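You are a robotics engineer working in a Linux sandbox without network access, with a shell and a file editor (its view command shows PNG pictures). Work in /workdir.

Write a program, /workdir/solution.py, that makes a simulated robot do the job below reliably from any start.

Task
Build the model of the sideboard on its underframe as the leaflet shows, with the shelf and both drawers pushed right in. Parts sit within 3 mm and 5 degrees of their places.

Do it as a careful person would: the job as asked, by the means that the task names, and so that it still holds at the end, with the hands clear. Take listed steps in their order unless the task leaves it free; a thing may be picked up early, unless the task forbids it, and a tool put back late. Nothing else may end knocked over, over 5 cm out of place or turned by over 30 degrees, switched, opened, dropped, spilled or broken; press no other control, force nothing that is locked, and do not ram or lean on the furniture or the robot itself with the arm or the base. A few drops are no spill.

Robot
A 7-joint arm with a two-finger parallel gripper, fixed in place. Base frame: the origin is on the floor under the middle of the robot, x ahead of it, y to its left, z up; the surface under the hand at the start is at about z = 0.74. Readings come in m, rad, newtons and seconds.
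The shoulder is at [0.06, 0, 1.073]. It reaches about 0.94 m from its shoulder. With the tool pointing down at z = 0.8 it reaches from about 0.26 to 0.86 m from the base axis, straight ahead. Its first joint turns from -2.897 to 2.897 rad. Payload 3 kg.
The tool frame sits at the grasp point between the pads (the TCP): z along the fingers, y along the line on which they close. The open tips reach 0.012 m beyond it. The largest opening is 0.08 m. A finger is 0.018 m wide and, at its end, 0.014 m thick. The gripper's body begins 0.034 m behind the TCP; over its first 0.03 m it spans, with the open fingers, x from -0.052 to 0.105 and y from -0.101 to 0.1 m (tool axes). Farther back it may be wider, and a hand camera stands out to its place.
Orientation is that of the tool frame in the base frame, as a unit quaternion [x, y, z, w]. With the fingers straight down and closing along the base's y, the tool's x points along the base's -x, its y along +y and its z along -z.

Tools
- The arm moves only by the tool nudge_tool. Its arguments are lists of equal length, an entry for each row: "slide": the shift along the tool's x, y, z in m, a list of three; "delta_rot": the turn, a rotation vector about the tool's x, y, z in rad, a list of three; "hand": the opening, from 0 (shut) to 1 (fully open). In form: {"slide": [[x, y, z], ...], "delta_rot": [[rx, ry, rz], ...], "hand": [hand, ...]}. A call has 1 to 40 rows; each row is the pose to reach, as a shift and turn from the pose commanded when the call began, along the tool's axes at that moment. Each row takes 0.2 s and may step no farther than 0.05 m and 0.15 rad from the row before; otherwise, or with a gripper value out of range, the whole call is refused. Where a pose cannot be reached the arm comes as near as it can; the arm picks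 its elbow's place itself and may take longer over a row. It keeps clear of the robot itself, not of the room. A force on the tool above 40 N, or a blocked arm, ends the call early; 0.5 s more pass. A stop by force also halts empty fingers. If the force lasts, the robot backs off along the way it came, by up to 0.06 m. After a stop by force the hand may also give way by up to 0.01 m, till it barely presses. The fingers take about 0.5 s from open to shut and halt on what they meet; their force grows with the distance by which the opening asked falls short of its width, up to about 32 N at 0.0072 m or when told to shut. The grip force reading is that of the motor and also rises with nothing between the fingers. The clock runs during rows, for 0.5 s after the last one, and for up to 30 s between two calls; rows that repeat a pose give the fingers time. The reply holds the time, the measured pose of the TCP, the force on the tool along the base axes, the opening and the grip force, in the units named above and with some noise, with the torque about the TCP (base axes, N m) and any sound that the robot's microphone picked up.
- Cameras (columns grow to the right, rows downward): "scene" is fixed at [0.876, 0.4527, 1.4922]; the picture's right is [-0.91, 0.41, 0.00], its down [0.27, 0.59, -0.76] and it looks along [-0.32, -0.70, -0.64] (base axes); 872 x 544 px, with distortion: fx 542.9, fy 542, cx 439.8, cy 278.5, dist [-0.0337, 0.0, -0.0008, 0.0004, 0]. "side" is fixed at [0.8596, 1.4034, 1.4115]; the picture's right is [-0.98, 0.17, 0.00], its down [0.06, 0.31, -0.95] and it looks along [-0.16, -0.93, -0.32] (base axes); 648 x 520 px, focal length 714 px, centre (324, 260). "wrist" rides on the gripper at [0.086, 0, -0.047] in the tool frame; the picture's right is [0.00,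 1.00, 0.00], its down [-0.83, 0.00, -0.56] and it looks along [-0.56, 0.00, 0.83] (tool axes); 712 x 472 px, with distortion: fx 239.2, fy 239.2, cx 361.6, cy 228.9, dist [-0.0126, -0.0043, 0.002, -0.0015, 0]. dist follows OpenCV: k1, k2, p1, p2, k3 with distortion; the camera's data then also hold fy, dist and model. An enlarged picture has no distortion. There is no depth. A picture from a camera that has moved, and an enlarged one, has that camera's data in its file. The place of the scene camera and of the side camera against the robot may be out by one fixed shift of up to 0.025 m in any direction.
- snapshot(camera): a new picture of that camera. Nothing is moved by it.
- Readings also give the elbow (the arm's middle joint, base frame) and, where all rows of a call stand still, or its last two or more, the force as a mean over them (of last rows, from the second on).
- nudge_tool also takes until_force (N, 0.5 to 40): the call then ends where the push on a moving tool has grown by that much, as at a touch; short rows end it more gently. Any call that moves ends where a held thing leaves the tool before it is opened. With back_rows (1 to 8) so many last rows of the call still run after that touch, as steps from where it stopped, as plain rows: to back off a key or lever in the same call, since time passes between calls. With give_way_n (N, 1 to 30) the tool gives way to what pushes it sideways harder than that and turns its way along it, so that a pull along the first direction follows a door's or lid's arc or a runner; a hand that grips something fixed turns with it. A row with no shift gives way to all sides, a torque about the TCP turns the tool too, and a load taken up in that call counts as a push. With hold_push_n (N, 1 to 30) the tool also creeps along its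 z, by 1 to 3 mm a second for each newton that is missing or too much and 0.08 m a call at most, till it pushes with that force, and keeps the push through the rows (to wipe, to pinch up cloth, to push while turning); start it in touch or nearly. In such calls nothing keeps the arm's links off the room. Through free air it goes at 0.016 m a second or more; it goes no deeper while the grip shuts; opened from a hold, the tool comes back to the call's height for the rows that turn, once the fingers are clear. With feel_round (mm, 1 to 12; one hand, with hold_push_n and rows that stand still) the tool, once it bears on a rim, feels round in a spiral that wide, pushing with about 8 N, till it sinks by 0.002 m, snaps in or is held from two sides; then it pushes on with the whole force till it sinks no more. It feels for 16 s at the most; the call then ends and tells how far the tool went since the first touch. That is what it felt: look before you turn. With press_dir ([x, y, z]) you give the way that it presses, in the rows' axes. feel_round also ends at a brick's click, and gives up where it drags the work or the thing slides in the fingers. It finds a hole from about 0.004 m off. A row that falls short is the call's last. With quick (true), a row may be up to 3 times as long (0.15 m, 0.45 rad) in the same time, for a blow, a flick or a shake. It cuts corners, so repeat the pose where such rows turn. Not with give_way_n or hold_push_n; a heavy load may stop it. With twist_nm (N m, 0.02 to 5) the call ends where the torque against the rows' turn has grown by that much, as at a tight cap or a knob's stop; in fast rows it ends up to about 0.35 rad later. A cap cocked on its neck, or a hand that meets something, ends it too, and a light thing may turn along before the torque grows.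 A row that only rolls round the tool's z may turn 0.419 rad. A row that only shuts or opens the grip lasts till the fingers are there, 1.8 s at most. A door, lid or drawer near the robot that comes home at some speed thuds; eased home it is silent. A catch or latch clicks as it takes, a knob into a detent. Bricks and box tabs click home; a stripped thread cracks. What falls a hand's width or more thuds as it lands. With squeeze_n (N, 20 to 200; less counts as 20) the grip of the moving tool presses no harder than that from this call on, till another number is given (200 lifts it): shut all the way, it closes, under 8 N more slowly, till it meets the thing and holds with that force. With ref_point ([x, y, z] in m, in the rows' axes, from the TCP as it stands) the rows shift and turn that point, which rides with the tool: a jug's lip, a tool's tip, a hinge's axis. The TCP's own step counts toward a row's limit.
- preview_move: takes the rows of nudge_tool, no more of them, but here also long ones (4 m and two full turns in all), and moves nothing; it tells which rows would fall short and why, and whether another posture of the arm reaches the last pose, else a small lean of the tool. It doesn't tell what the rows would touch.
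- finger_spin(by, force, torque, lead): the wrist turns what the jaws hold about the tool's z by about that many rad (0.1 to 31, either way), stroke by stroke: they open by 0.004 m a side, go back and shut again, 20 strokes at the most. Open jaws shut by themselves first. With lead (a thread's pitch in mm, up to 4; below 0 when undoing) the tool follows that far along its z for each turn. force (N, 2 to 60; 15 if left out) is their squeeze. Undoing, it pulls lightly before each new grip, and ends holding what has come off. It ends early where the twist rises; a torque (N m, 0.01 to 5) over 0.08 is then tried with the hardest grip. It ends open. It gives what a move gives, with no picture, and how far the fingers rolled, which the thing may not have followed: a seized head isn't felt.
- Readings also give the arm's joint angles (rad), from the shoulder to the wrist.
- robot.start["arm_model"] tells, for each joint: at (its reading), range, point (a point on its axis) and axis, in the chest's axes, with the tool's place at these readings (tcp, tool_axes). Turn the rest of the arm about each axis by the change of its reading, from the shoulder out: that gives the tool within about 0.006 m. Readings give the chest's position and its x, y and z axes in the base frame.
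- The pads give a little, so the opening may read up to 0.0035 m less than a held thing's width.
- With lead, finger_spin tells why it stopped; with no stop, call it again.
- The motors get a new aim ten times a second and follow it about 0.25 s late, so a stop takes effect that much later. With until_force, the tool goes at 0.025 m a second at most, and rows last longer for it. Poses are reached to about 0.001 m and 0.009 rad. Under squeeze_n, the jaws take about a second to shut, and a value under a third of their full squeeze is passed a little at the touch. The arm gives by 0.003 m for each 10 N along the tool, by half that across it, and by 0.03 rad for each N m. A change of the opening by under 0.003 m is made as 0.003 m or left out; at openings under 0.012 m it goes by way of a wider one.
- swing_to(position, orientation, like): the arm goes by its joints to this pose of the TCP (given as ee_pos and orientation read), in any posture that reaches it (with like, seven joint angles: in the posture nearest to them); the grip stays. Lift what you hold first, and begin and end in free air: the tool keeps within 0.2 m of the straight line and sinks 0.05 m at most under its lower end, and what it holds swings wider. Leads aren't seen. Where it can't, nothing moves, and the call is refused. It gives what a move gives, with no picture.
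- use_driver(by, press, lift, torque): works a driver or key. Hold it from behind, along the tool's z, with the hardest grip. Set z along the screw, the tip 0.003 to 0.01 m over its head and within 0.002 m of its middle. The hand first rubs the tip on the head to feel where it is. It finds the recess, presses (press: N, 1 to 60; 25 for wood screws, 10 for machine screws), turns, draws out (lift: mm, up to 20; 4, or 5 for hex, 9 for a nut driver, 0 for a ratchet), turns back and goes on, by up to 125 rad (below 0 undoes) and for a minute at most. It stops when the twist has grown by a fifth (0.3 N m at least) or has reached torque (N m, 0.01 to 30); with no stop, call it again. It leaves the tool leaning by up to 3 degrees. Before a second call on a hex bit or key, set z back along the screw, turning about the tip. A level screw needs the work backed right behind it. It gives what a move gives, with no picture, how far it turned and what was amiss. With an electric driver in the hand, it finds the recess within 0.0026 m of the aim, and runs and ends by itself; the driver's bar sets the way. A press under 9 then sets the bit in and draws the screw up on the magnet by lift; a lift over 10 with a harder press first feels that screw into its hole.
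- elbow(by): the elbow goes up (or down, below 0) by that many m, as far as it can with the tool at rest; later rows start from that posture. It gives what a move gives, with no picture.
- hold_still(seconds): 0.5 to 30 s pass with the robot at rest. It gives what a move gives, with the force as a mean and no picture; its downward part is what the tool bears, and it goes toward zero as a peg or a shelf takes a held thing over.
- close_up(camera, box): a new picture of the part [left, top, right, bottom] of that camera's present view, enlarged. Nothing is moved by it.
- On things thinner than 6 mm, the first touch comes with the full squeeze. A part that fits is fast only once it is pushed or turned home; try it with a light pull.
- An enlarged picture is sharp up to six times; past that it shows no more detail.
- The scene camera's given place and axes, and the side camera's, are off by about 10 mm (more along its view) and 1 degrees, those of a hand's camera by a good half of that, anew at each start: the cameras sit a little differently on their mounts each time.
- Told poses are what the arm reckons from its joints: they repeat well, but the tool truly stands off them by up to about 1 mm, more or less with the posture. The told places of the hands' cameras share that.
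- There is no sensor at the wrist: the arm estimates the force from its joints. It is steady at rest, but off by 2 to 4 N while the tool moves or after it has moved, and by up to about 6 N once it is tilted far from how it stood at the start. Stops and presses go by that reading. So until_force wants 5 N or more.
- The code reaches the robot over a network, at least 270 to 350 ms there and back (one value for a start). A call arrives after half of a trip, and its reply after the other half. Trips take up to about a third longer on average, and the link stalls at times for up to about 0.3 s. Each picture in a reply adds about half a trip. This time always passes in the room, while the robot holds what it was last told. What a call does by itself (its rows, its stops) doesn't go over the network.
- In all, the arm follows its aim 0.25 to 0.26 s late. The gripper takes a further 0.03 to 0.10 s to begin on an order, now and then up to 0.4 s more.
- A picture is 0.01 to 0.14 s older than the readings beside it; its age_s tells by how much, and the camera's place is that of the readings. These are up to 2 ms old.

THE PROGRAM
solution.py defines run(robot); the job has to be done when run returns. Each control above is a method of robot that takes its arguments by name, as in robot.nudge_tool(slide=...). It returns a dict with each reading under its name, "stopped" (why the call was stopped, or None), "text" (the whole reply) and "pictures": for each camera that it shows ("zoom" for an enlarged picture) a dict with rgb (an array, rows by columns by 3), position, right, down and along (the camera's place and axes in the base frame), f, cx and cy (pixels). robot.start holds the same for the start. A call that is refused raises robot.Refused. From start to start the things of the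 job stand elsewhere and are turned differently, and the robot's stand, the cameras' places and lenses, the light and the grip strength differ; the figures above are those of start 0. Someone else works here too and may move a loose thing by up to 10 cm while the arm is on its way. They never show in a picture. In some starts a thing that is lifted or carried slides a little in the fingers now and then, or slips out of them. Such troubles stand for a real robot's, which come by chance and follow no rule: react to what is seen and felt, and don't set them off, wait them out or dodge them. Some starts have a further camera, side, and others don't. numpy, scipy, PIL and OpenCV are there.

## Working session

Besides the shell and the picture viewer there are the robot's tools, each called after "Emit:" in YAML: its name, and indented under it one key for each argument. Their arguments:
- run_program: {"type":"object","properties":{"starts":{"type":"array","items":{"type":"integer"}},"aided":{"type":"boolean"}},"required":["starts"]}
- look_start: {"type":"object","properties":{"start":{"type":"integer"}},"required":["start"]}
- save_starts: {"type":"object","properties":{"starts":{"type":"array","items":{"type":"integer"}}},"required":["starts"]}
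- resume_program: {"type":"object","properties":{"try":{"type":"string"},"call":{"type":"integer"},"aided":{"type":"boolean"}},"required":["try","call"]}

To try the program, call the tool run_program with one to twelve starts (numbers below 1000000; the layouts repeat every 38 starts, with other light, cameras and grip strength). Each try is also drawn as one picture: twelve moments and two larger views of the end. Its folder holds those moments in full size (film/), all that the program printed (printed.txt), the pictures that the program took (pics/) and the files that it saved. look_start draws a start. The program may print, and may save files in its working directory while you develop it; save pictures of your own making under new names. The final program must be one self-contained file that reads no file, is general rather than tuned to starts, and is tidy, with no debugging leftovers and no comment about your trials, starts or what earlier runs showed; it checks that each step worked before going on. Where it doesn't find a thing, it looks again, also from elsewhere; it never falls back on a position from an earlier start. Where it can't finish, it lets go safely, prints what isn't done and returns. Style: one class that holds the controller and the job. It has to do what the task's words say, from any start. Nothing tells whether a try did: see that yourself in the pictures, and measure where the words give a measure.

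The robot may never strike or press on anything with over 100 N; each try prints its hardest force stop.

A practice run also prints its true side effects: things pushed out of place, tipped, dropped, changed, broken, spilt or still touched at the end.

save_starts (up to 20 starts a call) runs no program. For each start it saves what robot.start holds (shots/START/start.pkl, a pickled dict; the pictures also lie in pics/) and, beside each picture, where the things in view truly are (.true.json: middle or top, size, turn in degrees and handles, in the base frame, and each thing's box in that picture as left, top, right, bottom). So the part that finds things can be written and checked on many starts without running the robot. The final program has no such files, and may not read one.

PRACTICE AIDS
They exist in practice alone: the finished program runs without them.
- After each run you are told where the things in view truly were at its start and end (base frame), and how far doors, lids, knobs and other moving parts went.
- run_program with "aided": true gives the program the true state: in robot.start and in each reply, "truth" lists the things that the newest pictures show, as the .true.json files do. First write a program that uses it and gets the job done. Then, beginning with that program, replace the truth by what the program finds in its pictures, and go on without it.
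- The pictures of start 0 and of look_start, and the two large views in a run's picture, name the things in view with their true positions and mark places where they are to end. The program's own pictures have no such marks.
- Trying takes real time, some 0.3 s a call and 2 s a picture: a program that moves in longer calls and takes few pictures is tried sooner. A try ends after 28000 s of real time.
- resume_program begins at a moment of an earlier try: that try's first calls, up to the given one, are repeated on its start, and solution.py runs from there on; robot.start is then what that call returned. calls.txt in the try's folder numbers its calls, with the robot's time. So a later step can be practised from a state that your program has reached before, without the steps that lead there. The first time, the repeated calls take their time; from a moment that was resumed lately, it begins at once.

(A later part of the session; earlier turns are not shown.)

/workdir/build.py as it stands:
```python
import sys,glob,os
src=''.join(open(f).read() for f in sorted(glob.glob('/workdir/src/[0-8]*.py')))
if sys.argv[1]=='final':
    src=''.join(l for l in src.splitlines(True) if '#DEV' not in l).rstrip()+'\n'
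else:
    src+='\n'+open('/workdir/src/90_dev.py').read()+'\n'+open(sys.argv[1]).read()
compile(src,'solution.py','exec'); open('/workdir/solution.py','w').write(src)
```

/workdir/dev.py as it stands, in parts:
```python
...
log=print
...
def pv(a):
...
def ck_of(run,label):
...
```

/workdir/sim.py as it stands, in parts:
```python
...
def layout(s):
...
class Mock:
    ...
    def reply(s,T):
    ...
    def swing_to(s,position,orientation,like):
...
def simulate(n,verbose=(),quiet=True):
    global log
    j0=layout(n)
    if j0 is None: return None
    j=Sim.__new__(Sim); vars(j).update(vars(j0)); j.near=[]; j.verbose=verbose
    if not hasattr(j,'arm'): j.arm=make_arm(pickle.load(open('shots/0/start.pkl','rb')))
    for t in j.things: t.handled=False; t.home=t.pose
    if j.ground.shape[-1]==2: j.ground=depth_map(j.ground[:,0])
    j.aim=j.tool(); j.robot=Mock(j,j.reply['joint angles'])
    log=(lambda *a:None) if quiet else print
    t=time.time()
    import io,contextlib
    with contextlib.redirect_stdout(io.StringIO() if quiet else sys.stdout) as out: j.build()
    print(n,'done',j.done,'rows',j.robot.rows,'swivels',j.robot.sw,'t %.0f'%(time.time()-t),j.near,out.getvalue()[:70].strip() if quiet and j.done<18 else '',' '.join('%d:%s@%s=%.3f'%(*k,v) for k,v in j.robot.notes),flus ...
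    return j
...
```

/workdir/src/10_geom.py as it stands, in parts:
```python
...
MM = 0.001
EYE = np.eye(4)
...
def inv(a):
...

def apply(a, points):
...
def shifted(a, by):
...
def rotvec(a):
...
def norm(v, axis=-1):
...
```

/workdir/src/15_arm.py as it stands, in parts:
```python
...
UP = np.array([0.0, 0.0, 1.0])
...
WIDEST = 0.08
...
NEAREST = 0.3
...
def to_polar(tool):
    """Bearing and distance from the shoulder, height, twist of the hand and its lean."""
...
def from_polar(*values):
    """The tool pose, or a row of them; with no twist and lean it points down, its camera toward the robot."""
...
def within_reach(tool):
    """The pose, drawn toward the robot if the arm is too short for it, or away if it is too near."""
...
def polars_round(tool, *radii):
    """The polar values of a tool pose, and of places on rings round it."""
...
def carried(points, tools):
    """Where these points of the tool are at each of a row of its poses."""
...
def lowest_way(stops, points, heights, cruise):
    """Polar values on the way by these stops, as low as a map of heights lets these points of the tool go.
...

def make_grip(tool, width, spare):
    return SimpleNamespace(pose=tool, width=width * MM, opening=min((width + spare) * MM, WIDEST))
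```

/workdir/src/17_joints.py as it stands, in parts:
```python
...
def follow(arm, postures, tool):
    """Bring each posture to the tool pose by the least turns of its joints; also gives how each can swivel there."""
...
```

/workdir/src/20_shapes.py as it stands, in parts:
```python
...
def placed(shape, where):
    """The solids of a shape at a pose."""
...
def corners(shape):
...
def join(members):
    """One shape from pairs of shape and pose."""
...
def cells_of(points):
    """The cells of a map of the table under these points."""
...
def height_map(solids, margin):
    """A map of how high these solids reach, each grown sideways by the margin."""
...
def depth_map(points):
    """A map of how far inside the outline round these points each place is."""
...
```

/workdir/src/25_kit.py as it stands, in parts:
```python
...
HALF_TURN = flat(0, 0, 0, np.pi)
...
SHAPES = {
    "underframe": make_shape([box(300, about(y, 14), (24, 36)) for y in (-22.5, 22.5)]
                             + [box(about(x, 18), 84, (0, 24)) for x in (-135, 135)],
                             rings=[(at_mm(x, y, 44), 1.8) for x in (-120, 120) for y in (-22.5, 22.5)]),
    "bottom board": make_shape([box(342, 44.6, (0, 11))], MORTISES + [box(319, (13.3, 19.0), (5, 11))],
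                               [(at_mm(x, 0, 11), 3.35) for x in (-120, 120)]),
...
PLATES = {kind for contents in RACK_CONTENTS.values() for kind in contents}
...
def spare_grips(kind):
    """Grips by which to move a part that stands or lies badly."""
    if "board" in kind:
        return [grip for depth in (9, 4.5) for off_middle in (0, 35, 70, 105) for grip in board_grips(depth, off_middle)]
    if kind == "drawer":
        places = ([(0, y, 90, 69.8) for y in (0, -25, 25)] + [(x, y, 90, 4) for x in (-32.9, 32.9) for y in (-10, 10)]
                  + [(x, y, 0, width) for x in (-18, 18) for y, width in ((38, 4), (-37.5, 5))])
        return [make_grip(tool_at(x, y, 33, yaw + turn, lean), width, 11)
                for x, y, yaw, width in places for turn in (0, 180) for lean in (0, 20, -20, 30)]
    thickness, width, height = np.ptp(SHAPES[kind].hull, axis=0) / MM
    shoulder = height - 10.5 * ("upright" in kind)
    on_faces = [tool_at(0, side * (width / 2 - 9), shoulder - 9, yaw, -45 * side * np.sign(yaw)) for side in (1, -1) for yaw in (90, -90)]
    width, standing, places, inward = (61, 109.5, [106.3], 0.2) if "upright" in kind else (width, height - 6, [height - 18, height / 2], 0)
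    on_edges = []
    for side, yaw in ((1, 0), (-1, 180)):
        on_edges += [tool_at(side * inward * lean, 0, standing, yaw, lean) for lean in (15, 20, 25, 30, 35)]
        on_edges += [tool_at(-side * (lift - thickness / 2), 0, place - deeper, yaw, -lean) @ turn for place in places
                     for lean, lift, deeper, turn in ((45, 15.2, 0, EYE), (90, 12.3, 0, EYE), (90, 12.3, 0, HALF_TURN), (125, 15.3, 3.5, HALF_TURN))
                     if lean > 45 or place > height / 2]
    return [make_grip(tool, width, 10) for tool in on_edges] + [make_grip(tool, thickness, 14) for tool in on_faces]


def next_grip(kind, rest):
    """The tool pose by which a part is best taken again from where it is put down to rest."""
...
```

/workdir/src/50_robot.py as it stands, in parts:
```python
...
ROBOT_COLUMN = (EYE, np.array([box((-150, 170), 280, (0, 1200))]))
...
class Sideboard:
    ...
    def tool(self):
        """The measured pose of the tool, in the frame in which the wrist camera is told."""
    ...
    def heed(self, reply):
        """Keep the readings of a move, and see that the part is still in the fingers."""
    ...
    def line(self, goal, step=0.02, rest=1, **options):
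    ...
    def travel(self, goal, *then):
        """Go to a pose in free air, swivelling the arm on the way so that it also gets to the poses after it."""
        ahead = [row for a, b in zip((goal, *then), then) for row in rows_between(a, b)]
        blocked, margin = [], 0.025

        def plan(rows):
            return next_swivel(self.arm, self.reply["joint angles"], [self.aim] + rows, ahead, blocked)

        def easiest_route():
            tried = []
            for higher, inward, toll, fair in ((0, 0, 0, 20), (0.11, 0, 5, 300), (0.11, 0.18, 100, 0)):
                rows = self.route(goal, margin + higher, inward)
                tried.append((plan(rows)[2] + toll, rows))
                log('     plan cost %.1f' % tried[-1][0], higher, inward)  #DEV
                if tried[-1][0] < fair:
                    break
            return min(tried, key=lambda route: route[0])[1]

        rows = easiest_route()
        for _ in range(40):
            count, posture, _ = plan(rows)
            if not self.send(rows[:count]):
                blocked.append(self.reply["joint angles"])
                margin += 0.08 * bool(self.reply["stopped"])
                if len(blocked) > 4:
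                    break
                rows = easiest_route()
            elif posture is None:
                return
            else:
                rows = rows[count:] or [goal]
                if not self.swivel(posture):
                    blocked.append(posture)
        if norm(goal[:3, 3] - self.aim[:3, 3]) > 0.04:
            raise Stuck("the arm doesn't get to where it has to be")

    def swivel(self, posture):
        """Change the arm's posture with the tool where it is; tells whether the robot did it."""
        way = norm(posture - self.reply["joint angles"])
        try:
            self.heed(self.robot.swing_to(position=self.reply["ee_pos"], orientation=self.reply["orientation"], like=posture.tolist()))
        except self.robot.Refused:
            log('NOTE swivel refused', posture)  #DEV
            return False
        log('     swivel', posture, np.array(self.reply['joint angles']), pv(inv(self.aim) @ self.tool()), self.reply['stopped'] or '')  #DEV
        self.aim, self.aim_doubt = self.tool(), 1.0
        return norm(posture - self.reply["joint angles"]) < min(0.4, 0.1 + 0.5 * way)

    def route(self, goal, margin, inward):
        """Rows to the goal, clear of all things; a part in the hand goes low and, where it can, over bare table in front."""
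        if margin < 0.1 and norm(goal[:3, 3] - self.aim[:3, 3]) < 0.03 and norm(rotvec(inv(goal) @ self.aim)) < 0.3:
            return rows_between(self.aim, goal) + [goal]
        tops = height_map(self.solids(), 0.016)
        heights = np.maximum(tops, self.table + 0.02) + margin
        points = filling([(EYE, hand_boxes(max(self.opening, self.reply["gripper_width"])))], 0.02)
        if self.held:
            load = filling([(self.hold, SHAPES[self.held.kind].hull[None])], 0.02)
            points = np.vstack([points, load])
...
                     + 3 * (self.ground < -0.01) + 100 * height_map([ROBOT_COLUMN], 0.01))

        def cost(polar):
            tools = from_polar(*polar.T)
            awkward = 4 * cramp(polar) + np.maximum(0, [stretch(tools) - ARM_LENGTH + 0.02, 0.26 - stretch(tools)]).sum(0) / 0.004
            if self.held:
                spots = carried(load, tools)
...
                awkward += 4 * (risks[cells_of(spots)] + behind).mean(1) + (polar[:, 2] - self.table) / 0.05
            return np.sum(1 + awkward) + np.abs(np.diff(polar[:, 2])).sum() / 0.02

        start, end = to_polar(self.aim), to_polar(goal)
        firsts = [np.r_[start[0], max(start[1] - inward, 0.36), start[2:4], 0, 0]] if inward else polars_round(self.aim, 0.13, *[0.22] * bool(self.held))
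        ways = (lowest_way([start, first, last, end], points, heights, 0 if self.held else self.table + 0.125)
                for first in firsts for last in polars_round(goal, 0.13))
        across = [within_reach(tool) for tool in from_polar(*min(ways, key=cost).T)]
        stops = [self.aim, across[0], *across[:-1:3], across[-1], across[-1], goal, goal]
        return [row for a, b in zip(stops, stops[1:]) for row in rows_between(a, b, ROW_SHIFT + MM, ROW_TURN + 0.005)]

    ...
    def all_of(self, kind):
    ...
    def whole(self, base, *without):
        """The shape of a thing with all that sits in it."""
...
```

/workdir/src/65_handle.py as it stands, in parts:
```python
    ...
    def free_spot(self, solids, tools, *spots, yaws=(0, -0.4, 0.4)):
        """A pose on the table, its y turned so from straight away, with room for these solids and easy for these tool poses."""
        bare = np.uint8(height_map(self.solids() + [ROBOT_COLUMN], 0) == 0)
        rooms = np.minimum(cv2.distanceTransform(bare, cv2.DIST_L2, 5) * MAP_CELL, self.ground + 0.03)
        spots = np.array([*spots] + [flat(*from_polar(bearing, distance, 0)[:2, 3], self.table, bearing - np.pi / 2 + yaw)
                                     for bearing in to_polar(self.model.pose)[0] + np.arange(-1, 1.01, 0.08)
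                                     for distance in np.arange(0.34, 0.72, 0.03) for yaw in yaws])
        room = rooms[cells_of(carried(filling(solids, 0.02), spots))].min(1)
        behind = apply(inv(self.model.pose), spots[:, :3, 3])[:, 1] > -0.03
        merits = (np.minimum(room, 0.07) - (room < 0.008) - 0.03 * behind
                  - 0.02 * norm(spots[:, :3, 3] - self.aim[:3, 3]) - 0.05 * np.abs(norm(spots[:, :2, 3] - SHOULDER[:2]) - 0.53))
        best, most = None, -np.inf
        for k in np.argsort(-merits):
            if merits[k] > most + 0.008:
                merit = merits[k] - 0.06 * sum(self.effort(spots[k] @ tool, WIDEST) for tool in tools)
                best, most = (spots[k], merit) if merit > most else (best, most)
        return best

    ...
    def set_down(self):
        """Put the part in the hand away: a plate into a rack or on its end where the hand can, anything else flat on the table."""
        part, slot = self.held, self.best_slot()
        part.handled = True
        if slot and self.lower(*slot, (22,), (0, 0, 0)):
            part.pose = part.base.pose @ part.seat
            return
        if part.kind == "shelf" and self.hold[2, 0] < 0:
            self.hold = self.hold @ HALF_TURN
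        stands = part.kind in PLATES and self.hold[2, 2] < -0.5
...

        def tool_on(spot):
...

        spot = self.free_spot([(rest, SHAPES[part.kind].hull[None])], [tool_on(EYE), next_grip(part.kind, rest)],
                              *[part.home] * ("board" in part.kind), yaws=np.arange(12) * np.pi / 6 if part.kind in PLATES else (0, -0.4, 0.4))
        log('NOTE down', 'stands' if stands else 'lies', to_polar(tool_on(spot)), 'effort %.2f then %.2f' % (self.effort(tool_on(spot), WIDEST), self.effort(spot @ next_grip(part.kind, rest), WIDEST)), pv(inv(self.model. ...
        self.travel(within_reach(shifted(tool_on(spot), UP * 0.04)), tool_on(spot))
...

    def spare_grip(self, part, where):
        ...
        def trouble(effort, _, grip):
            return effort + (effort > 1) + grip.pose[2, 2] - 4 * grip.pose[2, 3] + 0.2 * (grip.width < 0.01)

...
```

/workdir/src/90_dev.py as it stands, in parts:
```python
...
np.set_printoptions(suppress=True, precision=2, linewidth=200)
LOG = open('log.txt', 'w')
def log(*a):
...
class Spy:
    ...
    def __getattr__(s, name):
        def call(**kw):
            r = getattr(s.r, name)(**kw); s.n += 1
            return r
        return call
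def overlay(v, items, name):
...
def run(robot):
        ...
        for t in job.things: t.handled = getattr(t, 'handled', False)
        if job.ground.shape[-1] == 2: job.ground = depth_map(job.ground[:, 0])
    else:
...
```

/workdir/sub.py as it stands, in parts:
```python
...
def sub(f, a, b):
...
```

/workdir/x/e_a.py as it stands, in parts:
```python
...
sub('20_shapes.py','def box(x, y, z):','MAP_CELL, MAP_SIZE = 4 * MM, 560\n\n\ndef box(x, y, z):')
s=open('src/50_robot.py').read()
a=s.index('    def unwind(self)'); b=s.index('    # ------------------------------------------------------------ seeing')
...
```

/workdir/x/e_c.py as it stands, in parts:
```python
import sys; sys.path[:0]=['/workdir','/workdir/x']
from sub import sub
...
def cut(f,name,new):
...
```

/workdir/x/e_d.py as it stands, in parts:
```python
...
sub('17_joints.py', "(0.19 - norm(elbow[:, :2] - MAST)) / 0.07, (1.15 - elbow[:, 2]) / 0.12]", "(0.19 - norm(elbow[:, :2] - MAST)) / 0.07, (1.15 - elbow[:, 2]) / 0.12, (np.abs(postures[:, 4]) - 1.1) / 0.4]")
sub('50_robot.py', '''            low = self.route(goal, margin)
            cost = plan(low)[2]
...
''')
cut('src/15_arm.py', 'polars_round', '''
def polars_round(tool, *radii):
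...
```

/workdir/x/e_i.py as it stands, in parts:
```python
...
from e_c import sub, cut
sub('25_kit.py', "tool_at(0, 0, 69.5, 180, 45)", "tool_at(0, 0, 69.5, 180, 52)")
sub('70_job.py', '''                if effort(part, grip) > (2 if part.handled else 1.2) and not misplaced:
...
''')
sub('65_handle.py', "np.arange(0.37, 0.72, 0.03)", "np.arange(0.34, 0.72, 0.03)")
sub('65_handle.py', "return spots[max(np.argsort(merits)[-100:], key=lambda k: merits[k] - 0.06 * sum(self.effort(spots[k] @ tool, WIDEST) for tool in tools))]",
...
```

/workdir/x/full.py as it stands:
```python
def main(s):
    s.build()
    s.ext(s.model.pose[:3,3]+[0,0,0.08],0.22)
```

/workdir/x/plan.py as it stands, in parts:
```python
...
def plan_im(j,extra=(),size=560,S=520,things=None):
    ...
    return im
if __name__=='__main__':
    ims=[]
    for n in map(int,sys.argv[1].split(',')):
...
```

```bash
cd /workdir; cat > /tmp/e1.py <<'EOF'
import sys; sys.path[:0]=['/workdir','/workdir/x']
from e_c import sub, cut
sub('50_robot.py',"blocked, margin = [], 0.025","blocked, margin, misses = [], 0.025, 0")
sub('50_robot.py','''                margin += 0.08 * bool(self.reply["stopped"])
                if len(blocked) > 4:
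                    break
                rows = easiest_route()
''','''                margin, misses = margin + 0.08 * bool(self.reply["stopped"]), misses + 1
                if misses > 5:
                    break
                if misses == 3:
                    self.unwind()
                rows = easiest_route()
''')
sub('50_robot.py',"        if norm(goal[:3, 3] - self.aim[:3, 3]) > 0.04:\n","        if norm(goal[:3, 3] - self.aim[:3, 3]) > 0.04 or norm(rotvec(inv(goal) @ self.aim)) > 0.3:\n")
sub('50_robot.py',"if not self.swivel(posture):","if not self.swing(self.tool(), posture):")
cut('src/50_robot.py','swivel','''
    def swing(self, tool, posture):
        """Go by the joints to this pose of the tool in this posture; tells whether the robot did it."""
        way = norm(posture - self.reply["joint angles"])
        try:
            self.heed(self.robot.swing_to(position=(tool[:3, 3] - self.offset).tolist(), like=posture.tolist(),
                                          orientation=Rotation.from_matrix(tool[:3, :3]).as_quat().tolist()))
        except self.robot.Refused:
            log('NOTE swivel refused', posture)  #DEV
            return False
        log('     swivel', posture, np.array(self.reply['joint angles']), pv(inv(self.aim) @ self.tool()), self.reply['stopped'] or '')  #DEV
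        self.aim, self.aim_doubt = self.tool(), 1.0
        return norm(posture - self.reply["joint angles"]) < min(0.4, 0.1 + 0.5 * way)

    def unwind(self):
        """Take the hand high up and swing the arm to its plainest posture."""
        log('NOTE unwind')  #DEV
        bearing, height = to_polar(self.aim)[0], self.table + 0.38
        self.line(within_reach(shifted(self.aim, UP * (height - self.aim[2, 3]))), 0.04)
        if self.aim[2, 3] > height - 0.08:
            self.swing(from_polar(bearing, 0.45, height), np.array([bearing, 0, 0, 1.7, 0, 1.45, 0]))
''')
EOF
python3 /tmp/e1.py
cat > /tmp/t.py <<'EOF'
exec(open('dev.py').read())
j=ck_of('031_start26','surveyed')
for b in (0,0.8):
  T=from_polar(b,0.45,j.table+0.38); q=np.array([[b,0,0,1.7,0,1.45,0]])
  for _ in range(4): q=follow(j.arm,q,T)[0]
  print(q)
EOF
python3 /tmp/t.py; sed -i 's/def drag(s,part): s.near.append(.DRAG.); return super().drag(part)/def drag(s,*a): s.near.append("DRAG"); return super().drag(*a)/' sim.py; sed -i "s/    j.aim=j.tool(); j.robot=Mock/    j.failed_grips=[]; j.aim=j.tool(); j.robot=Mock/" sim.py; OMP_NUM_THREADS=1 timeout 500 python3 x/plan.py 26,28,30,36,37,18
```

```text
[[ 0.   -0.33  0.    2.3   0.    1.18  0.  ]]
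[[ 0.8  -0.33  0.    2.3   0.    1.18  0.  ]]
26 done 18 rows 2094 swivels 28 t 58 ['drawer']  16:mast@T>sight=0.107
28 done 18 rows 2164 swivels 35 t 57 ['drawer', 'drawer']  16:reach@T>view_model=-0.020
30 done 18 rows 2405 swivels 16 t 48 ['upright', 'upright', 'drawer', 'drawer']  
36 done 18 rows 2075 swivels 38 t 65 ['drawer']  16:bar@T>sight=0.154 16:bar@T>push_home=0.170 17:lim q6@T>view_model=-0.319 18:lim q6@T>view_model=-0.415 18:lim q6@T>withdraw=-0.563
37 done 18 rows 2284 swivels 30 t 47 ['wide panel', 'drawer', 'drawer']  17:mast@take=0.115 17:mast@reach_down=0.115
18 done 18 rows 2269 swivels 17 t 53 ['wide panel', 'drawer', 'drawer']  10:HAND@reach_down=-0.010 10:HAND@take=-0.010 10:HAND@let_go=-0.010
```

View /tmp/m.png

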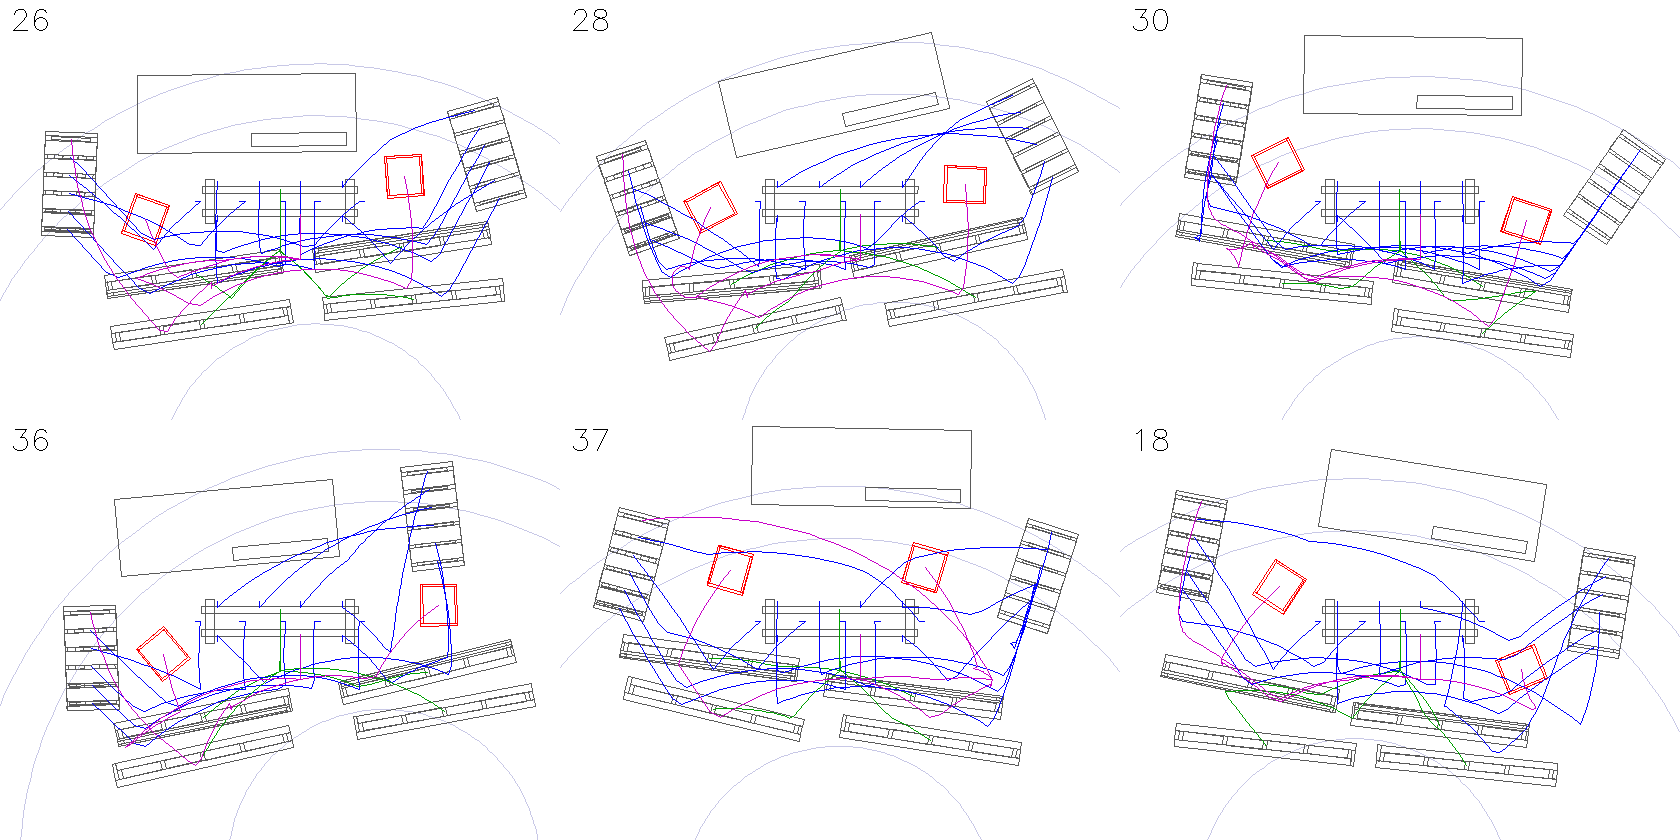

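```bash
cd /workdir; cat > /tmp/e1.py <<'EOF'
import sys; sys.path[:0]=['/workdir','/workdir/x']
from e_c import sub, cut
sub('50_robot.py','''            risks = ((tops > 0) + 4 * (tops > self.table + 0.06) + 2 * (height_map(placed(self.whole(self.model), self.model.pose), 0.03) > 0)
                     + 3 * (self.ground < -0.01) + 100 * height_map([ROBOT_COLUMN], 0.01))
''','''            risks = (tops > 0) + 4 * (tops > self.table + 0.06) + self.hazards()
''')
sub('50_robot.py','''                spots = carried(load, tools)
                behind = np.clip(apply(inv(self.model.pose), spots)[..., 1] / 0.025, 0, 3)
                awkward += 4 * (risks[cells_of(spots)] + behind).mean(1) + (polar[:, 2] - self.table) / 0.05
''','''                awkward += 4 * risks[cells_of(carried(load, tools))].mean(1) + (polar[:, 2] - self.table) / 0.05
''')
sub('50_robot.py','''        firsts = [np.r_[start[0], max(start[1] - inward, 0.36), start[2:4], 0, 0]] if inward else polars_round(self.aim, 0.13, *[0.22] * bool(self.held))
        ways = (lowest_way([start, first, last, end], points, heights, 0 if self.held else self.table + 0.125)
                for first in firsts for last in polars_round(goal, 0.13))
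''','''        firsts, lasts = (polars_round(tool, 0.13, *wider * bool(self.held)) for tool, wider in ((self.aim, [0.22, 0.33]), (goal, [0.26])))
        firsts = [np.r_[start[0], max(start[1] - inward, 0.36), start[2:4], 0, 0]] if inward else firsts
        ways = (lowest_way([start, first, last, end], points, heights, 0 if self.held else self.table + 0.125)
                for first in firsts for last in lasts if min(first[1], last[1]) >= min(start[1], end[1], NEAREST))
''')
sub('50_robot.py','''    def route(self''','''    def hazards(self):
        """A map of how hard it is to get a part back that falls there: on or behind the model, off the table or on the robot."""
        back = apply(self.model.pose, np.array(list(itertools.product((-0.4, 0.4), (0.02, 0.5), [0]))))
        model = apply(self.model.pose, corners(SHAPES["bottom board"]) * (1, 2, 1))
        gap = np.vstack([model, apply(self.all_of("leaflet")[0].pose, corners(SHAPES["leaflet"]))])
        return (2 * (depth_map(model) > -0.03) + np.clip(depth_map(back) / 0.02, 0, 1) * np.clip(9 + depth_map(gap) / 0.015, 2, 9)
                + 3 * (self.ground < -0.01) + 100 * height_map([ROBOT_COLUMN], 0.01))

    def route(self''')
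sub('50_robot.py',"np.array([bearing, 0, 0, 1.7, 0, 1.45, 0])","np.array([bearing, -0.33, 0, 2.3, 0, 1.18, 0])")
EOF
python3 /tmp/e1.py
sed -i 's/((-0.4, 0.4), (0.02, 0.5), \[0\])/((-0.6, 0.6), (0.02, 0.5), [0])/' src/50_robot.py
cat > x/plan2.py <<'EOF'
exec(open('x/plan.py').read().split("if __name__=='__main__':\n    ims")[0])
import copy
from multiprocessing import Pool
def one(n):
    j0=layout(n); T=copy.deepcopy(j0.things); j=simulate(n); ex=[]
    for step in range(18):
        P=[apply(h[1],SHAPES[h[0]].hull.mean(0)) for d,_,h in j.robot.trace if d==step and h]
        if P: ex.append((P,(0,160,0) if step<2 or step in(13,14) else (255,0,0) if step<13 else (200,0,200)))
    im=plan_im(j,ex,things=T); cv2.putText(im,str(n),(10,30),0,1,(0,0,0)); return im
with Pool(2) as p: ims=p.map(one,list(map(int,sys.argv[1].split(','))),1)
while len(ims)%3: ims.append(0*ims[0])
cv2.imwrite('/tmp/m.png',np.vstack([np.hstack(ims[k:k+3]) for k in range(0,len(ims),3)]))
EOF
OMP_NUM_THREADS=1 timeout 560 python3 x/plan2.py 26,28,30,36,37,18
```

```text
26 done 18 rows 2114 swivels 28 t 73 ['drawer']  
28 done 18 rows 2224 swivels 36 t 84 ['drawer', 'drawer']  15:reach@T>view_model=-0.011 16:reach@T>view_model=-0.025
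30 done 18 rows 2404 swivels 15 t 67 ['upright', 'upright', 'drawer', 'drawer']  
36 done 18 rows 2141 swivels 37 t 92 ['drawer']  16:bar@T>sight=0.161 17:lim q6@T>view_model=-0.322 18:lim q6@T>view_model=-0.418 18:lim q6@T>withdraw=-0.563
37 done 18 rows 2336 swivels 30 t 82 ['wide panel', 'drawer', 'drawer']  16:reach@T>sight=-0.011 16:reach@T>view_model=-0.041
18 done 18 rows 2273 swivels 21 t 76 ['wide panel', 'drawer', 'drawer']  10:HAND@reach_down=-0.010 10:HAND@take=-0.010 10:HAND@let_go=-0.010
```

View /tmp/m.png

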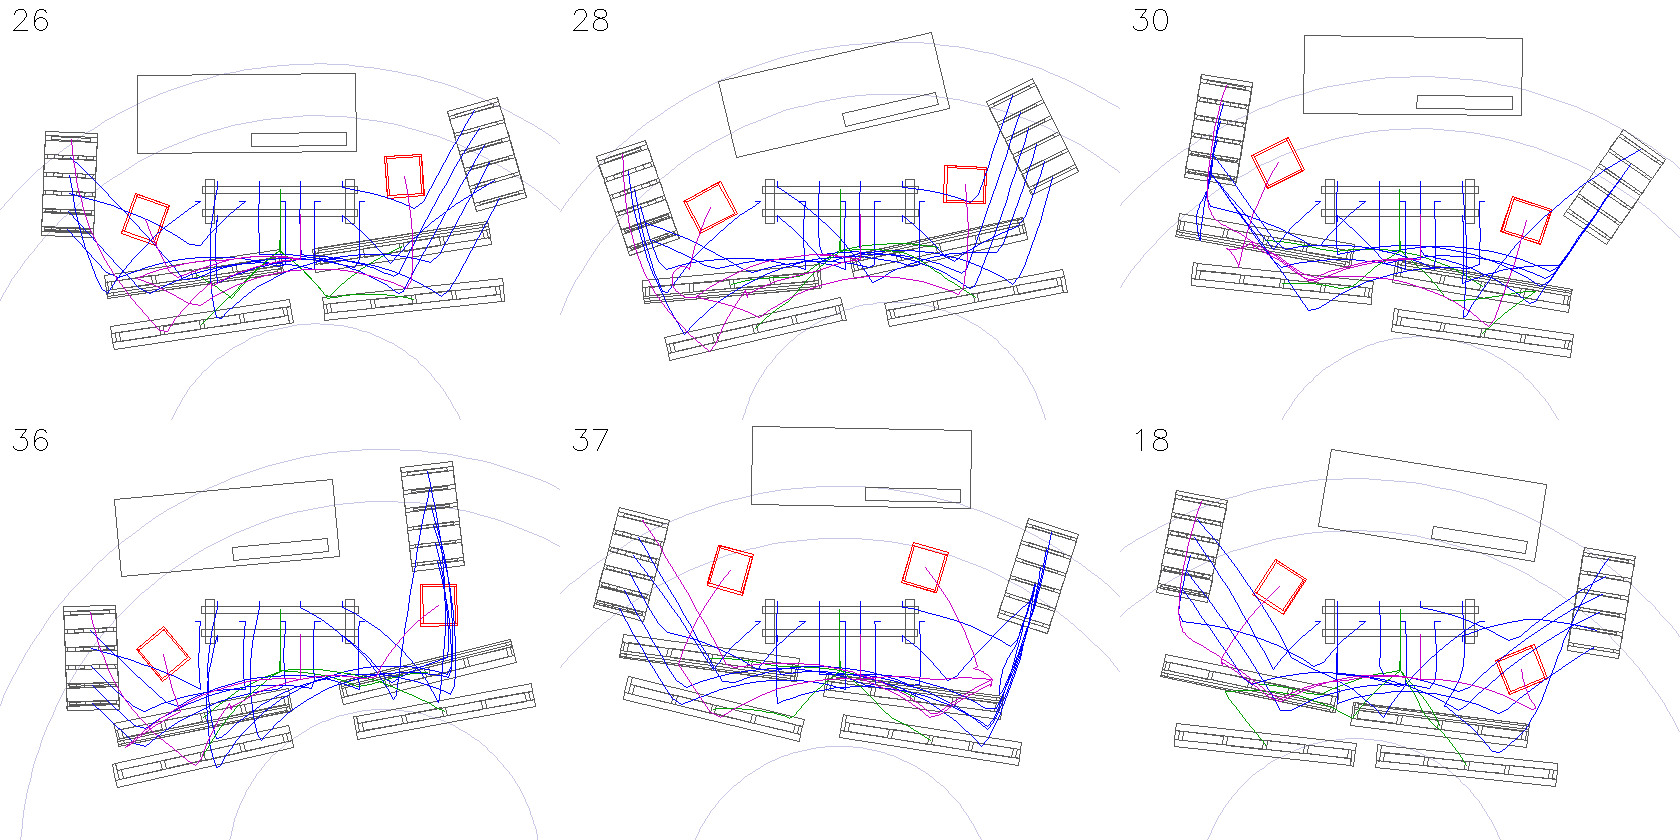

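```bash
cd /workdir; cat > /tmp/t.py <<'EOF'
exec(open('sim.py').read().split("if __name__")[0])
n,step=int(sys.argv[1]),int(sys.argv[2])
import io,contextlib
buf=io.StringIO()
with contextlib.redirect_stdout(buf), contextlib.redirect_stderr(buf): simulate(n,[step,step+1],quiet=False)
t=buf.getvalue(); i=t.index('STEP %d'%step); print('\n'.join(l[:170] for l in t[i:].split('STEP %d'%(step+1))[0].split('\n') if 'plan cost' not in l or float(l.split()[2])>20)[:int(sys.argv[3])])
EOF
(OMP_NUM_THREADS=1 python3 /tmp/t.py 18 10 2600 > /tmp/a.txt &  OMP_NUM_THREADS=1 python3 /tmp/t.py 36 17 9000 > /tmp/b.txt; wait); cat /tmp/a.txt; echo; tail -32 /tmp/b.txt
```

```text
STEP 10 back panel
MOUNT wide panel effort 1.87 polar [-0.52  0.81  0.83 -1.09 -0.   -0.  ]
NOTE near effort 0.03 [0.00 -29.30 85.00 | 1760.0 1760.0 -729.0] [-0.55  0.82  0.83 -1.06 -0.69 -0.39]
10 T>take 20 polar [-0.55  0.82  0.9  -1.06 -0.69 -0.39] q [ 0.05  1.18 -0.84  1.16 -0.01  0.75  1.35]
10 take 4 polar [-0.55  0.82  0.86 -1.06 -0.69 -0.39] q [ 0.03  1.25 -0.83  1.13 -0.    0.72  1.39]
10 reach_down 9 polar [-0.55  0.82  0.83 -1.06 -0.69 -0.39] q [ 0.02  1.3  -0.82  1.1   0.    0.7   1.41]
10 take 1 polar [-0.55  0.82  0.83 -1.06 -0.69 -0.39] q [ 0.02  1.3  -0.82  1.1   0.    0.7   1.41]
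10 take 6 polar [-0.55  0.82  0.88 -1.06 -0.69 -0.39] q [ 0.04  1.21 -0.83  1.15 -0.01  0.73  1.37]
NOTE down stands [-0.25  0.39  0.83  2.03  0.7   0.35] effort 0.08 then 0.05 [85.05 -162.48 0.66 | -3.5 0.1 -1491.9]
10 T>set_down 26 polar [-0.59  0.4   0.87  1.83  0.61  0.3 ] q [-0.83  0.17  0.04  2.45  0.6   1.07 -2.47]
10 T>set_down 10 polar [-0.25  0.39  0.87  2.03  0.7   0.35] q [-0.7   0.22  0.2   2.43  0.59  1.14 -2.7 ]
10 set_down 3 polar [-0.25  0.39  0.84  2.03  0.7   0.35] q [-0.69  0.29  0.2   2.42  0.6   1.08 -2.72]
10 set_down 4 polar [-0.25  0.39  0.83  2.03  0.7   0.35] q [-0.69  0.31  0.2   2.42  0.6   1.06 -2.73]
10 set_down 5 polar [-0.25  0.39  0.83  2.03  0.7   0.35] q [-0.69  0.32  0.2   2.41  0.6   1.05 -2.74]
10 let_go 1 polar [-0.25  0.39  0.83  2.03  0.7   0.35] q [-0.69  0.32  0.2   2.41  0.6   1.05 -2.74]
10 let_go 6 polar [-0.25  0.39  0.9   2.03  0.7   0.35] q [-0.7   0.14  0.2   2.43  0.59  1.2  -2.67]
MOUNT wide panel effort 0.05 polar [-0.32  0.4   0.82 -1.05  0.   -0.  ]
10 T>take 24 polar [-0.31  0.4   0.89 -0.71  0.08  0.04] q [-0.6  -0.07  0.28  2.7   0.18  0.55  0.55]
10 T>take 6 polar [-0.32  0.4   0.89 -1.05  0.   -0.  ] q [-0.63 -0.08  0.32  2.73  0.05  0.49  1.01]
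10 take 3 polar [-0.32  0.4   0.85 -1.05 -0.   -0.  ] q [-0.65  0.04  0.32  2.73 -0.03  0.38  1.07]
10 reach_down 10 polar [-0.32  0.4   0.82 -1.05  0.   -0.  ] q [-0.63  0.16  0.28  2.72 -0.16  0.28  1.16]
10 take 1 polar [-0.32  0.4   0.82 -1.05  0.   -0.  ] q [-0.63  0.16  0.28  2.72 -0.16  0.28  1.16]
10 take 6 polar [-0.32  0.4   0.87 -1.05  0.   -0.  ] q [-0.66 -0.02  0.34  2.73  0.01  0.43  1.04]
10 T>sight 12 polar [-0.23  0.59  0.98 -1.21 -0.   -0.  ] q [-0.61  0.24  0.39  2.03 -0.12  0.89  1.29]
10 lower 1 polar [-0.23  0.6   0.98 -1.22 -0.   -0.  ] q [-0.6   0.27  0.39  1.99 -0.13  0.9   1.31]
10 lower 3 polar [-0.23  0.6   0.95 -1.22 -0.   -0.  ] q [-0.59  0.31  0.38  2.01 -0.15  0.85  1.32]
10 lower 2 polar [-0.23  0.6   0.95 -1.22 -0.   -0.  ] q [

17 push_home 4 polar [ 0.15  0.43  0.86 -0.39 -0.1  -0.24] q [-0.07  0.33  0.44  2.29  2.42 -0.43 -1.93]
17 push_home 4 polar [ 0.15  0.43  0.86 -0.38 -0.1  -0.24] q [-0.08  0.34  0.44  2.26  2.42 -0.43 -1.95]
17 push_home 4 polar [ 0.15  0.43  0.86 -0.39 -0.1  -0.24] q [-0.07  0.33  0.44  2.28  2.42 -0.43 -1.94]
17 push_home 3 polar [ 0.17  0.41  0.86 -0.41 -0.1  -0.24] q [-0.03  0.28  0.42  2.36  2.41 -0.4  -1.88]
     plan cost 1302.8 0 0
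     plan cost 2682.7 0.11 0
     plan cost 3543.3 0.11 0.18
   swivel [ 0.25  0.27  0.09  2.32  2.67 -0.37 -2.14]
     swivel [ 0.25  0.27  0.09  2.32  2.67 -0.37 -2.14] [ 0.25  0.27  0.09  2.32  2.67 -0.37 -2.14] [-0.00 0.00 0.00 | 0.0 -0.0 0.0] 
   swivel [ 0.    0.28  0.39  2.35  2.43 -0.4  -1.9 ]
     swivel [ 0.    0.28  0.39  2.35  2.43 -0.4  -1.9 ] [ 0.    0.28  0.39  2.35  2.43 -0.4  -1.9 ] [0.00 0.00 0.00 | 0.0 0.0 0.0] 
17 T>view_model 2 polar [ 0.17  0.41  0.91 -0.41 -0.1  -0.24] q [-0.17  0.19  0.53  2.31  2.63 -0.5  -2.14]
   swivel [ 0.06  0.17  0.27  2.3   2.74 -0.48 -2.25]
     swivel [ 0.06  0.17  0.27  2.3   2.74 -0.48 -2.25] [ 0.06  0.17  0.27  2.3   2.74 -0.48 -2.25] [0.00 0.00 0.00 | -0.0 -0.0 -0.0] 
17 T>view_model 7 polar [ 0.11  0.48  0.93 -0.34 -0.   -0.  ] q [-0.14  0.5   0.33  1.77  2.94 -0.9  -2.63]
     WAY 1.00 [-0.00 -0.00 0.00 | 0.0 0.0 0.0]
     plan cost 2848.5 0 0
     plan cost 5520.6 0.11 0
     plan cost 6869.0 0.11 0.18
18 T>view_model 9 polar [ 0.33  0.51  0.95 -0.56 -0.   -0.  ] q [ 0.08  0.54  0.35  1.64  2.93 -0.99 -2.41]
     plan cost 2431.8 0 0
     plan cost 4746.0 0.11 0
     plan cost 5174.2 0.11 0.18
18 T>view_model 10 polar [ 0.06  0.45  0.95 -0.3  -0.   -0.  ] q [-0.21  0.37  0.34  1.91  2.99 -0.89 -2.71]
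NOTE inspect 0.0/1.00/100 0.0/1.00/100 0.0/1.00/100 0.0/1.00/100 0.0/1.00/100 0.0/1.00/100 0.0/1.00/100 0.0/1.00/100 0.0/1.00/100 0.0/1.00/100 0.0/1.00/100 0.0/1.00/100 0
The sideboard is built.
     plan cost 6503.6 0 0
     plan cost 6514.5 0.11 0
     plan cost 7270.8 0.11 0.18
18 T>withdraw 9 polar [ 0.06  0.42  1.08  0.    0.   -0.  ] q [-0.3   0.15  0.4   1.87  3.08 -1.14 -3.08]
36 done 18 rows 2141 swivels 37 t 85 ['drawer']  16:bar@T>sight=0.161 17:lim q6@T>view_model=-0.322 18:lim q6@T>view_model=-0.418 18:lim q6@T>withdraw=-0.563
```

```bash
cd /workdir; cat > /tmp/e1.py <<'EOF'
import sys; sys.path[:0]=['/workdir','/workdir/x']
from e_c import sub, cut
cut('src/50_robot.py','unwind','')
s=open('src/50_robot.py').read().replace('\n\n\n    def hazards','\n\n    def hazards'); open('src/50_robot.py','w').write(s)
sub('50_robot.py',"blocked, margin, misses = [], 0.025, 0","blocked, margin = [], 0.025")
sub('50_robot.py','''                margin, misses = margin + 0.08 * bool(self.reply["stopped"]), misses + 1
                if misses > 5:
                    break
                if misses == 3:
                    self.unwind()
''','''                margin += 0.08 * bool(self.reply["stopped"])
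                if len(blocked) > 5:
                    break
''')
sub('50_robot.py',"if not self.swing(self.tool(), posture):","if not self.swivel(posture):")
cut('src/50_robot.py','swing','''
    def swivel(self, posture):
        """Change the arm's posture with the tool where it is; tells whether the robot did it."""
        way = norm(posture - self.reply["joint angles"])
        try:
            self.heed(self.robot.swing_to(position=self.reply["ee_pos"], orientation=self.reply["orientation"], like=posture.tolist()))
        except self.robot.Refused:
            log('NOTE swivel refused', posture)  #DEV
            return False
        log('     swivel', posture, np.array(self.reply['joint angles']), pv(inv(self.aim) @ self.tool()), self.reply['stopped'] or '')  #DEV
        self.aim, self.aim_doubt = self.tool(), 1.0
        return norm(posture - self.reply["joint angles"]) < min(0.4, 0.1 + 0.5 * way)
''')
sub('50_robot.py','''            for higher, inward, toll, fair in ((0, 0, 0, 20), (0.11, 0, 5, 300), (0.11, 0.18, 100, 0)):
                rows = self.route(goal, margin + higher, inward)
''','''            for higher, inward, lean, toll, fair in ((0, 0, 0, 0, 20), (0.11, 0, 0, 5, 300), (0.11, 0.18, 0, 100, 300), (0.05, 0.05, -0.85, 100, 0)):
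                rows = self.route(goal, margin + higher, inward, lean)
''')
sub('50_robot.py',"def route(self, goal, margin, inward):","def route(self, goal, margin, inward, lean):")
sub('50_robot.py','''over bare table in front."""''','''over bare table in front.

        With inward, they begin by going so far toward the robot and leaning the hand so, which gives the wrist room to turn.
        """''')
sub('50_robot.py',"start[2:4], 0, 0]] if inward","start[2:4], 0, lean]] if inward")
sub('50_robot.py',"if margin < 0.1 and norm(goal","if margin < 0.05 and norm(goal")
sub('25_kit.py',"yaw, -45 * side * np.sign(yaw))","yaw, 45 * side * np.sign(yaw))")
sub('25_kit.py',"[make_grip(tool, thickness, 14) for tool in on_faces]","[make_grip(tool, thickness, 14, 0.9) for tool in on_faces]")
sub('25_kit.py',"yaw + turn, lean), width, 11)","yaw + turn, lean), width, 11, 0.2 * (width < 10))")
cut('src/15_arm.py','make_grip','''
def make_grip(tool, width, spare, toll=0):
    """A grip on a part so wide, for which the fingers open so much wider (mm); one with a toll is a second choice."""
    return SimpleNamespace(pose=tool, width=width * MM, opening=min((width + spare) * MM, WIDEST), toll=toll)
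''')
sub('65_handle.py',"+ 0.2 * (grip.width < 0.01)","+ grip.toll")
EOF
python3 /tmp/e1.py; cat simall.sh; OMP_NUM_THREADS=1 timeout 560 bash simall.sh 36,18,27,32,34 7,33,35,37,10
```

```text
export OMP_NUM_THREADS=1 OPENBLAS_NUM_THREADS=1; (python3 sim.py ${1:-33,10,3,0,1,2,4,5,6,8,9} > /tmp/s1.txt 2>&1 & python3 sim.py ${2:-12,29,7,11,13,15,19,21,24,31,35} > /tmp/s2.txt 2>&1; wait); cat /tmp/s1.txt /tmp/s2.txt | sed -e "s/done 18 //; s/'//g; s/=0\./=./g; s/=-0\./=-./g"
36 rows 2155 swivels 40 t 89 [drawer]  16:bar@T>sight=.161 17:reach@T>view_model=-.025 17:bar@T>view_model=.168
18 rows 2303 swivels 21 t 71 [wide panel, drawer, drawer]  
27 rows 2231 swivels 10 t 58 [wide panel, drawer, drawer]  17:room@T>set_down=.006
32 rows 2257 swivels 13 t 67 [upright, wide panel]  
34 rows 2144 swivels 27 t 67 [drawer, drawer]  
7 rows 2153 swivels 27 t 88 [drawer]  15:bar@T>sight=.159 16:lim q4@T>sight=.019 17:room@T>take=.007 17:lim q4@T>set_down=.040 17:bar@T>sight=.146 17:bar@slide_in=.161
33 done 14 rows 2296 swivels 31 t 66 [wide panel, top board, top board, top board, top board, top board, top board, top board, top board, top board, top board, top board, top board, top board, top board, top board, top board, top board, top board, top board, top board] Stopped: a top board could not be put in. Not done: front top board, s 10:mast@T>set_down=.116 10:mast@let_go=.115 10:mast@T>take=.115 14:bar@T>take=.161 14:bar@take=.166
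35 rows 2554 swivels 16 t 70 [upright, upright, upright, wide panel, drawer, drawer]  17:room@T>take=.007
37 rows 2336 swivels 30 t 72 [wide panel, drawer, drawer]  16:reach@T>sight=-.011 16:reach@T>view_model=-.041
10 rows 2190 swivels 31 t 78 [drawer, drawer]  13:bar@T>take=.159 13:bar@take=.169 16:lim q5@T>sight=.031 17:bar@T>sight=.142 17:bar@slide_in=.146 17:bar@gets_to=.164
```

```bash
cd /workdir; OMP_NUM_THREADS=1 python3 /tmp/t.py 33 14 9000 | grep -E "MOUNT|NOTE" | head -12; python3 - <<'EOF'
exec(open('x/plan.py').read().split("if __name__=='__main__':\n    ims")[0])
j=layout(33); cv2.imwrite('/tmp/m.png',plan_im(j,size=800,S=750))
EOF
```

```text
MOUNT top board effort 2.73 polar [0.31 0.23 0.76 1.3  0.   0.  ]
NOTE near effort 0.64 [105.00 0.00 14.00 | 0.0 3141.6 0.0] [0.68 0.28 0.75 0.93 0.   0.  ]
NOTE down lies [-0.9   0.39  0.75 -0.92 -0.   -0.  ] effort 0.10 then 2.52 [57.06 -143.59 0.30 | -0.8 1.0 -155.4]
MOUNT top board effort 2.52 polar [-0.65  0.34  0.76 -1.17  0.   -0.  ]
NOTE near effort 0.08 [105.00 0.00 18.50 | 0.0 3141.6 0.0] [-0.9   0.39  0.76 -0.92  0.   -0.  ]
NOTE down lies [-0.9   0.39  0.76 -0.92  0.   -0.  ] effort 0.07 then 2.52 [57.06 -143.59 0.30 | -0.8 1.0 -155.4]
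MOUNT top board effort 2.52 polar [-0.65  0.34  0.76 -1.17  0.   -0.  ]
NOTE near effort 0.08 [105.00 0.00 18.50 | 0.0 3141.6 0.0] [-0.9   0.39  0.76 -0.92  0.   -0.  ]
NOTE down lies [-0.9   0.39  0.76 -0.92  0.   -0.  ] effort 0.07 then 2.52 [57.06 -143.59 0.30 | -0.8 1.0 -155.4]
MOUNT top board effort 2.52 polar [-0.65  0.34  0.76 -1.17  0.   -0.  ]
NOTE near effort 0.08 [105.00 0.00 18.50 | 0.0 3141.6 0.0] [-0.9   0.39  0.76 -0.92  0.   -0.  ]
NOTE down lies [-0.9   0.39  0.76 -0.92  0.   -0.  ] effort 0.07 then 2.52 [57.06 -143.59 0.30 | -0.8 1.0 -155.4]
```

View /tmp/m.png

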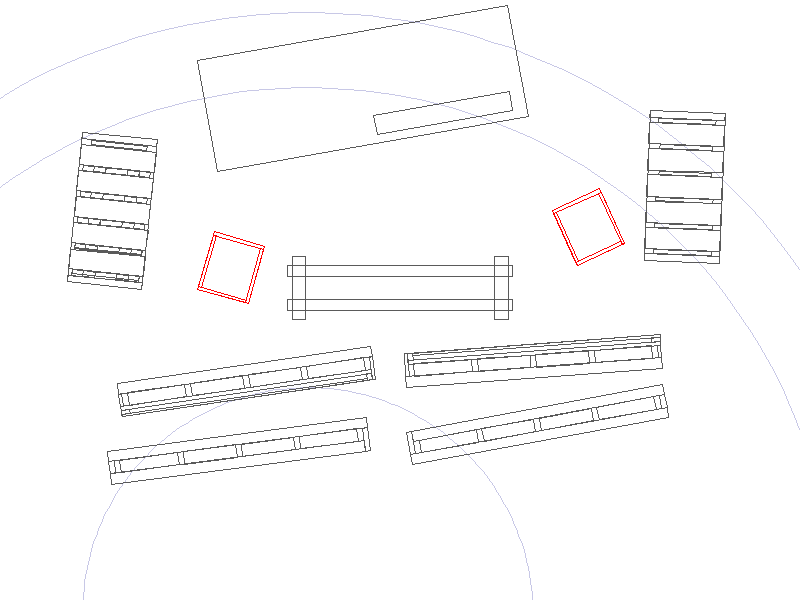

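```bash
cd /workdir; cat > /tmp/e1.py <<'EOF'
import sys; sys.path[:0]=['/workdir','/workdir/x']
from e_c import sub, cut
sub('65_handle.py',"- (room < 0.008) - 0.03 * behind","- 0.2 * (room < 0.005) - 0.03 * behind")
sub('65_handle.py','''        spot = self.free_spot([(rest, SHAPES[part.kind].hull[None])], [tool_on(EYE), next_grip(part.kind, rest)],
                              *[part.home] * ("board" in part.kind), yaws=np.arange(12) * np.pi / 6 if part.kind in PLATES else (0, -0.4, 0.4))
''','''        homes = [thing.home for thing in self.things if "board" in thing.kind and "board" in part.kind]
        spot = self.free_spot([(rest, SHAPES[part.kind].hull[None])], [tool_on(EYE), next_grip(part.kind, rest)],
                              *homes, *[home @ HALF_TURN for home in homes], yaws=np.arange(12) * np.pi / 6 if part.kind in PLATES else (0, -0.4, 0.4))
''')
EOF
python3 /tmp/e1.py; OMP_NUM_THREADS=1 python3 /tmp/t.py 33 14 9000 | grep -E "MOUNT|NOTE" | head -6
```

```text
MOUNT top board effort 2.73 polar [0.31 0.23 0.76 1.3  0.   0.  ]
NOTE near effort 0.64 [105.00 0.00 14.00 | 0.0 3141.6 0.0] [0.68 0.28 0.75 0.93 0.   0.  ]
NOTE down lies [-1.08  0.49  0.75 -0.4  -0.    0.  ] effort 0.09 then 0.09 [183.42 -182.33 0.06 | -1.3 0.8 182.8]
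MOUNT top board effort 0.06 polar [-0.98  0.39  0.76 -0.5  -0.    0.  ]
NOTE panels 0.0/1.00 0.0/1.00
```

```bash
cd /workdir; python3 - <<'EOF'
s=open('src/90_dev.py').read()
s=s.replace("r = getattr(s.r, name)(**kw); s.n += 1\n","r = getattr(s.r, name)(**kw); s.n += 1\n            if s.n > CAP: raise RuntimeError('cap')\n").replace("LOG = open(","CAP = 900\nLOG = open(")
s=s.replace("        if job.ground.shape[-1] == 2","        job.failed_grips = getattr(job, 'failed_grips', []); job.lens.ignored = None\n        if job.ground.shape[-1] == 2")
open('src/90_dev.py','w').write(s)
EOF
python3 build.py x/full.py; cp -r src old/src_032b
```

```text
(no output)
```

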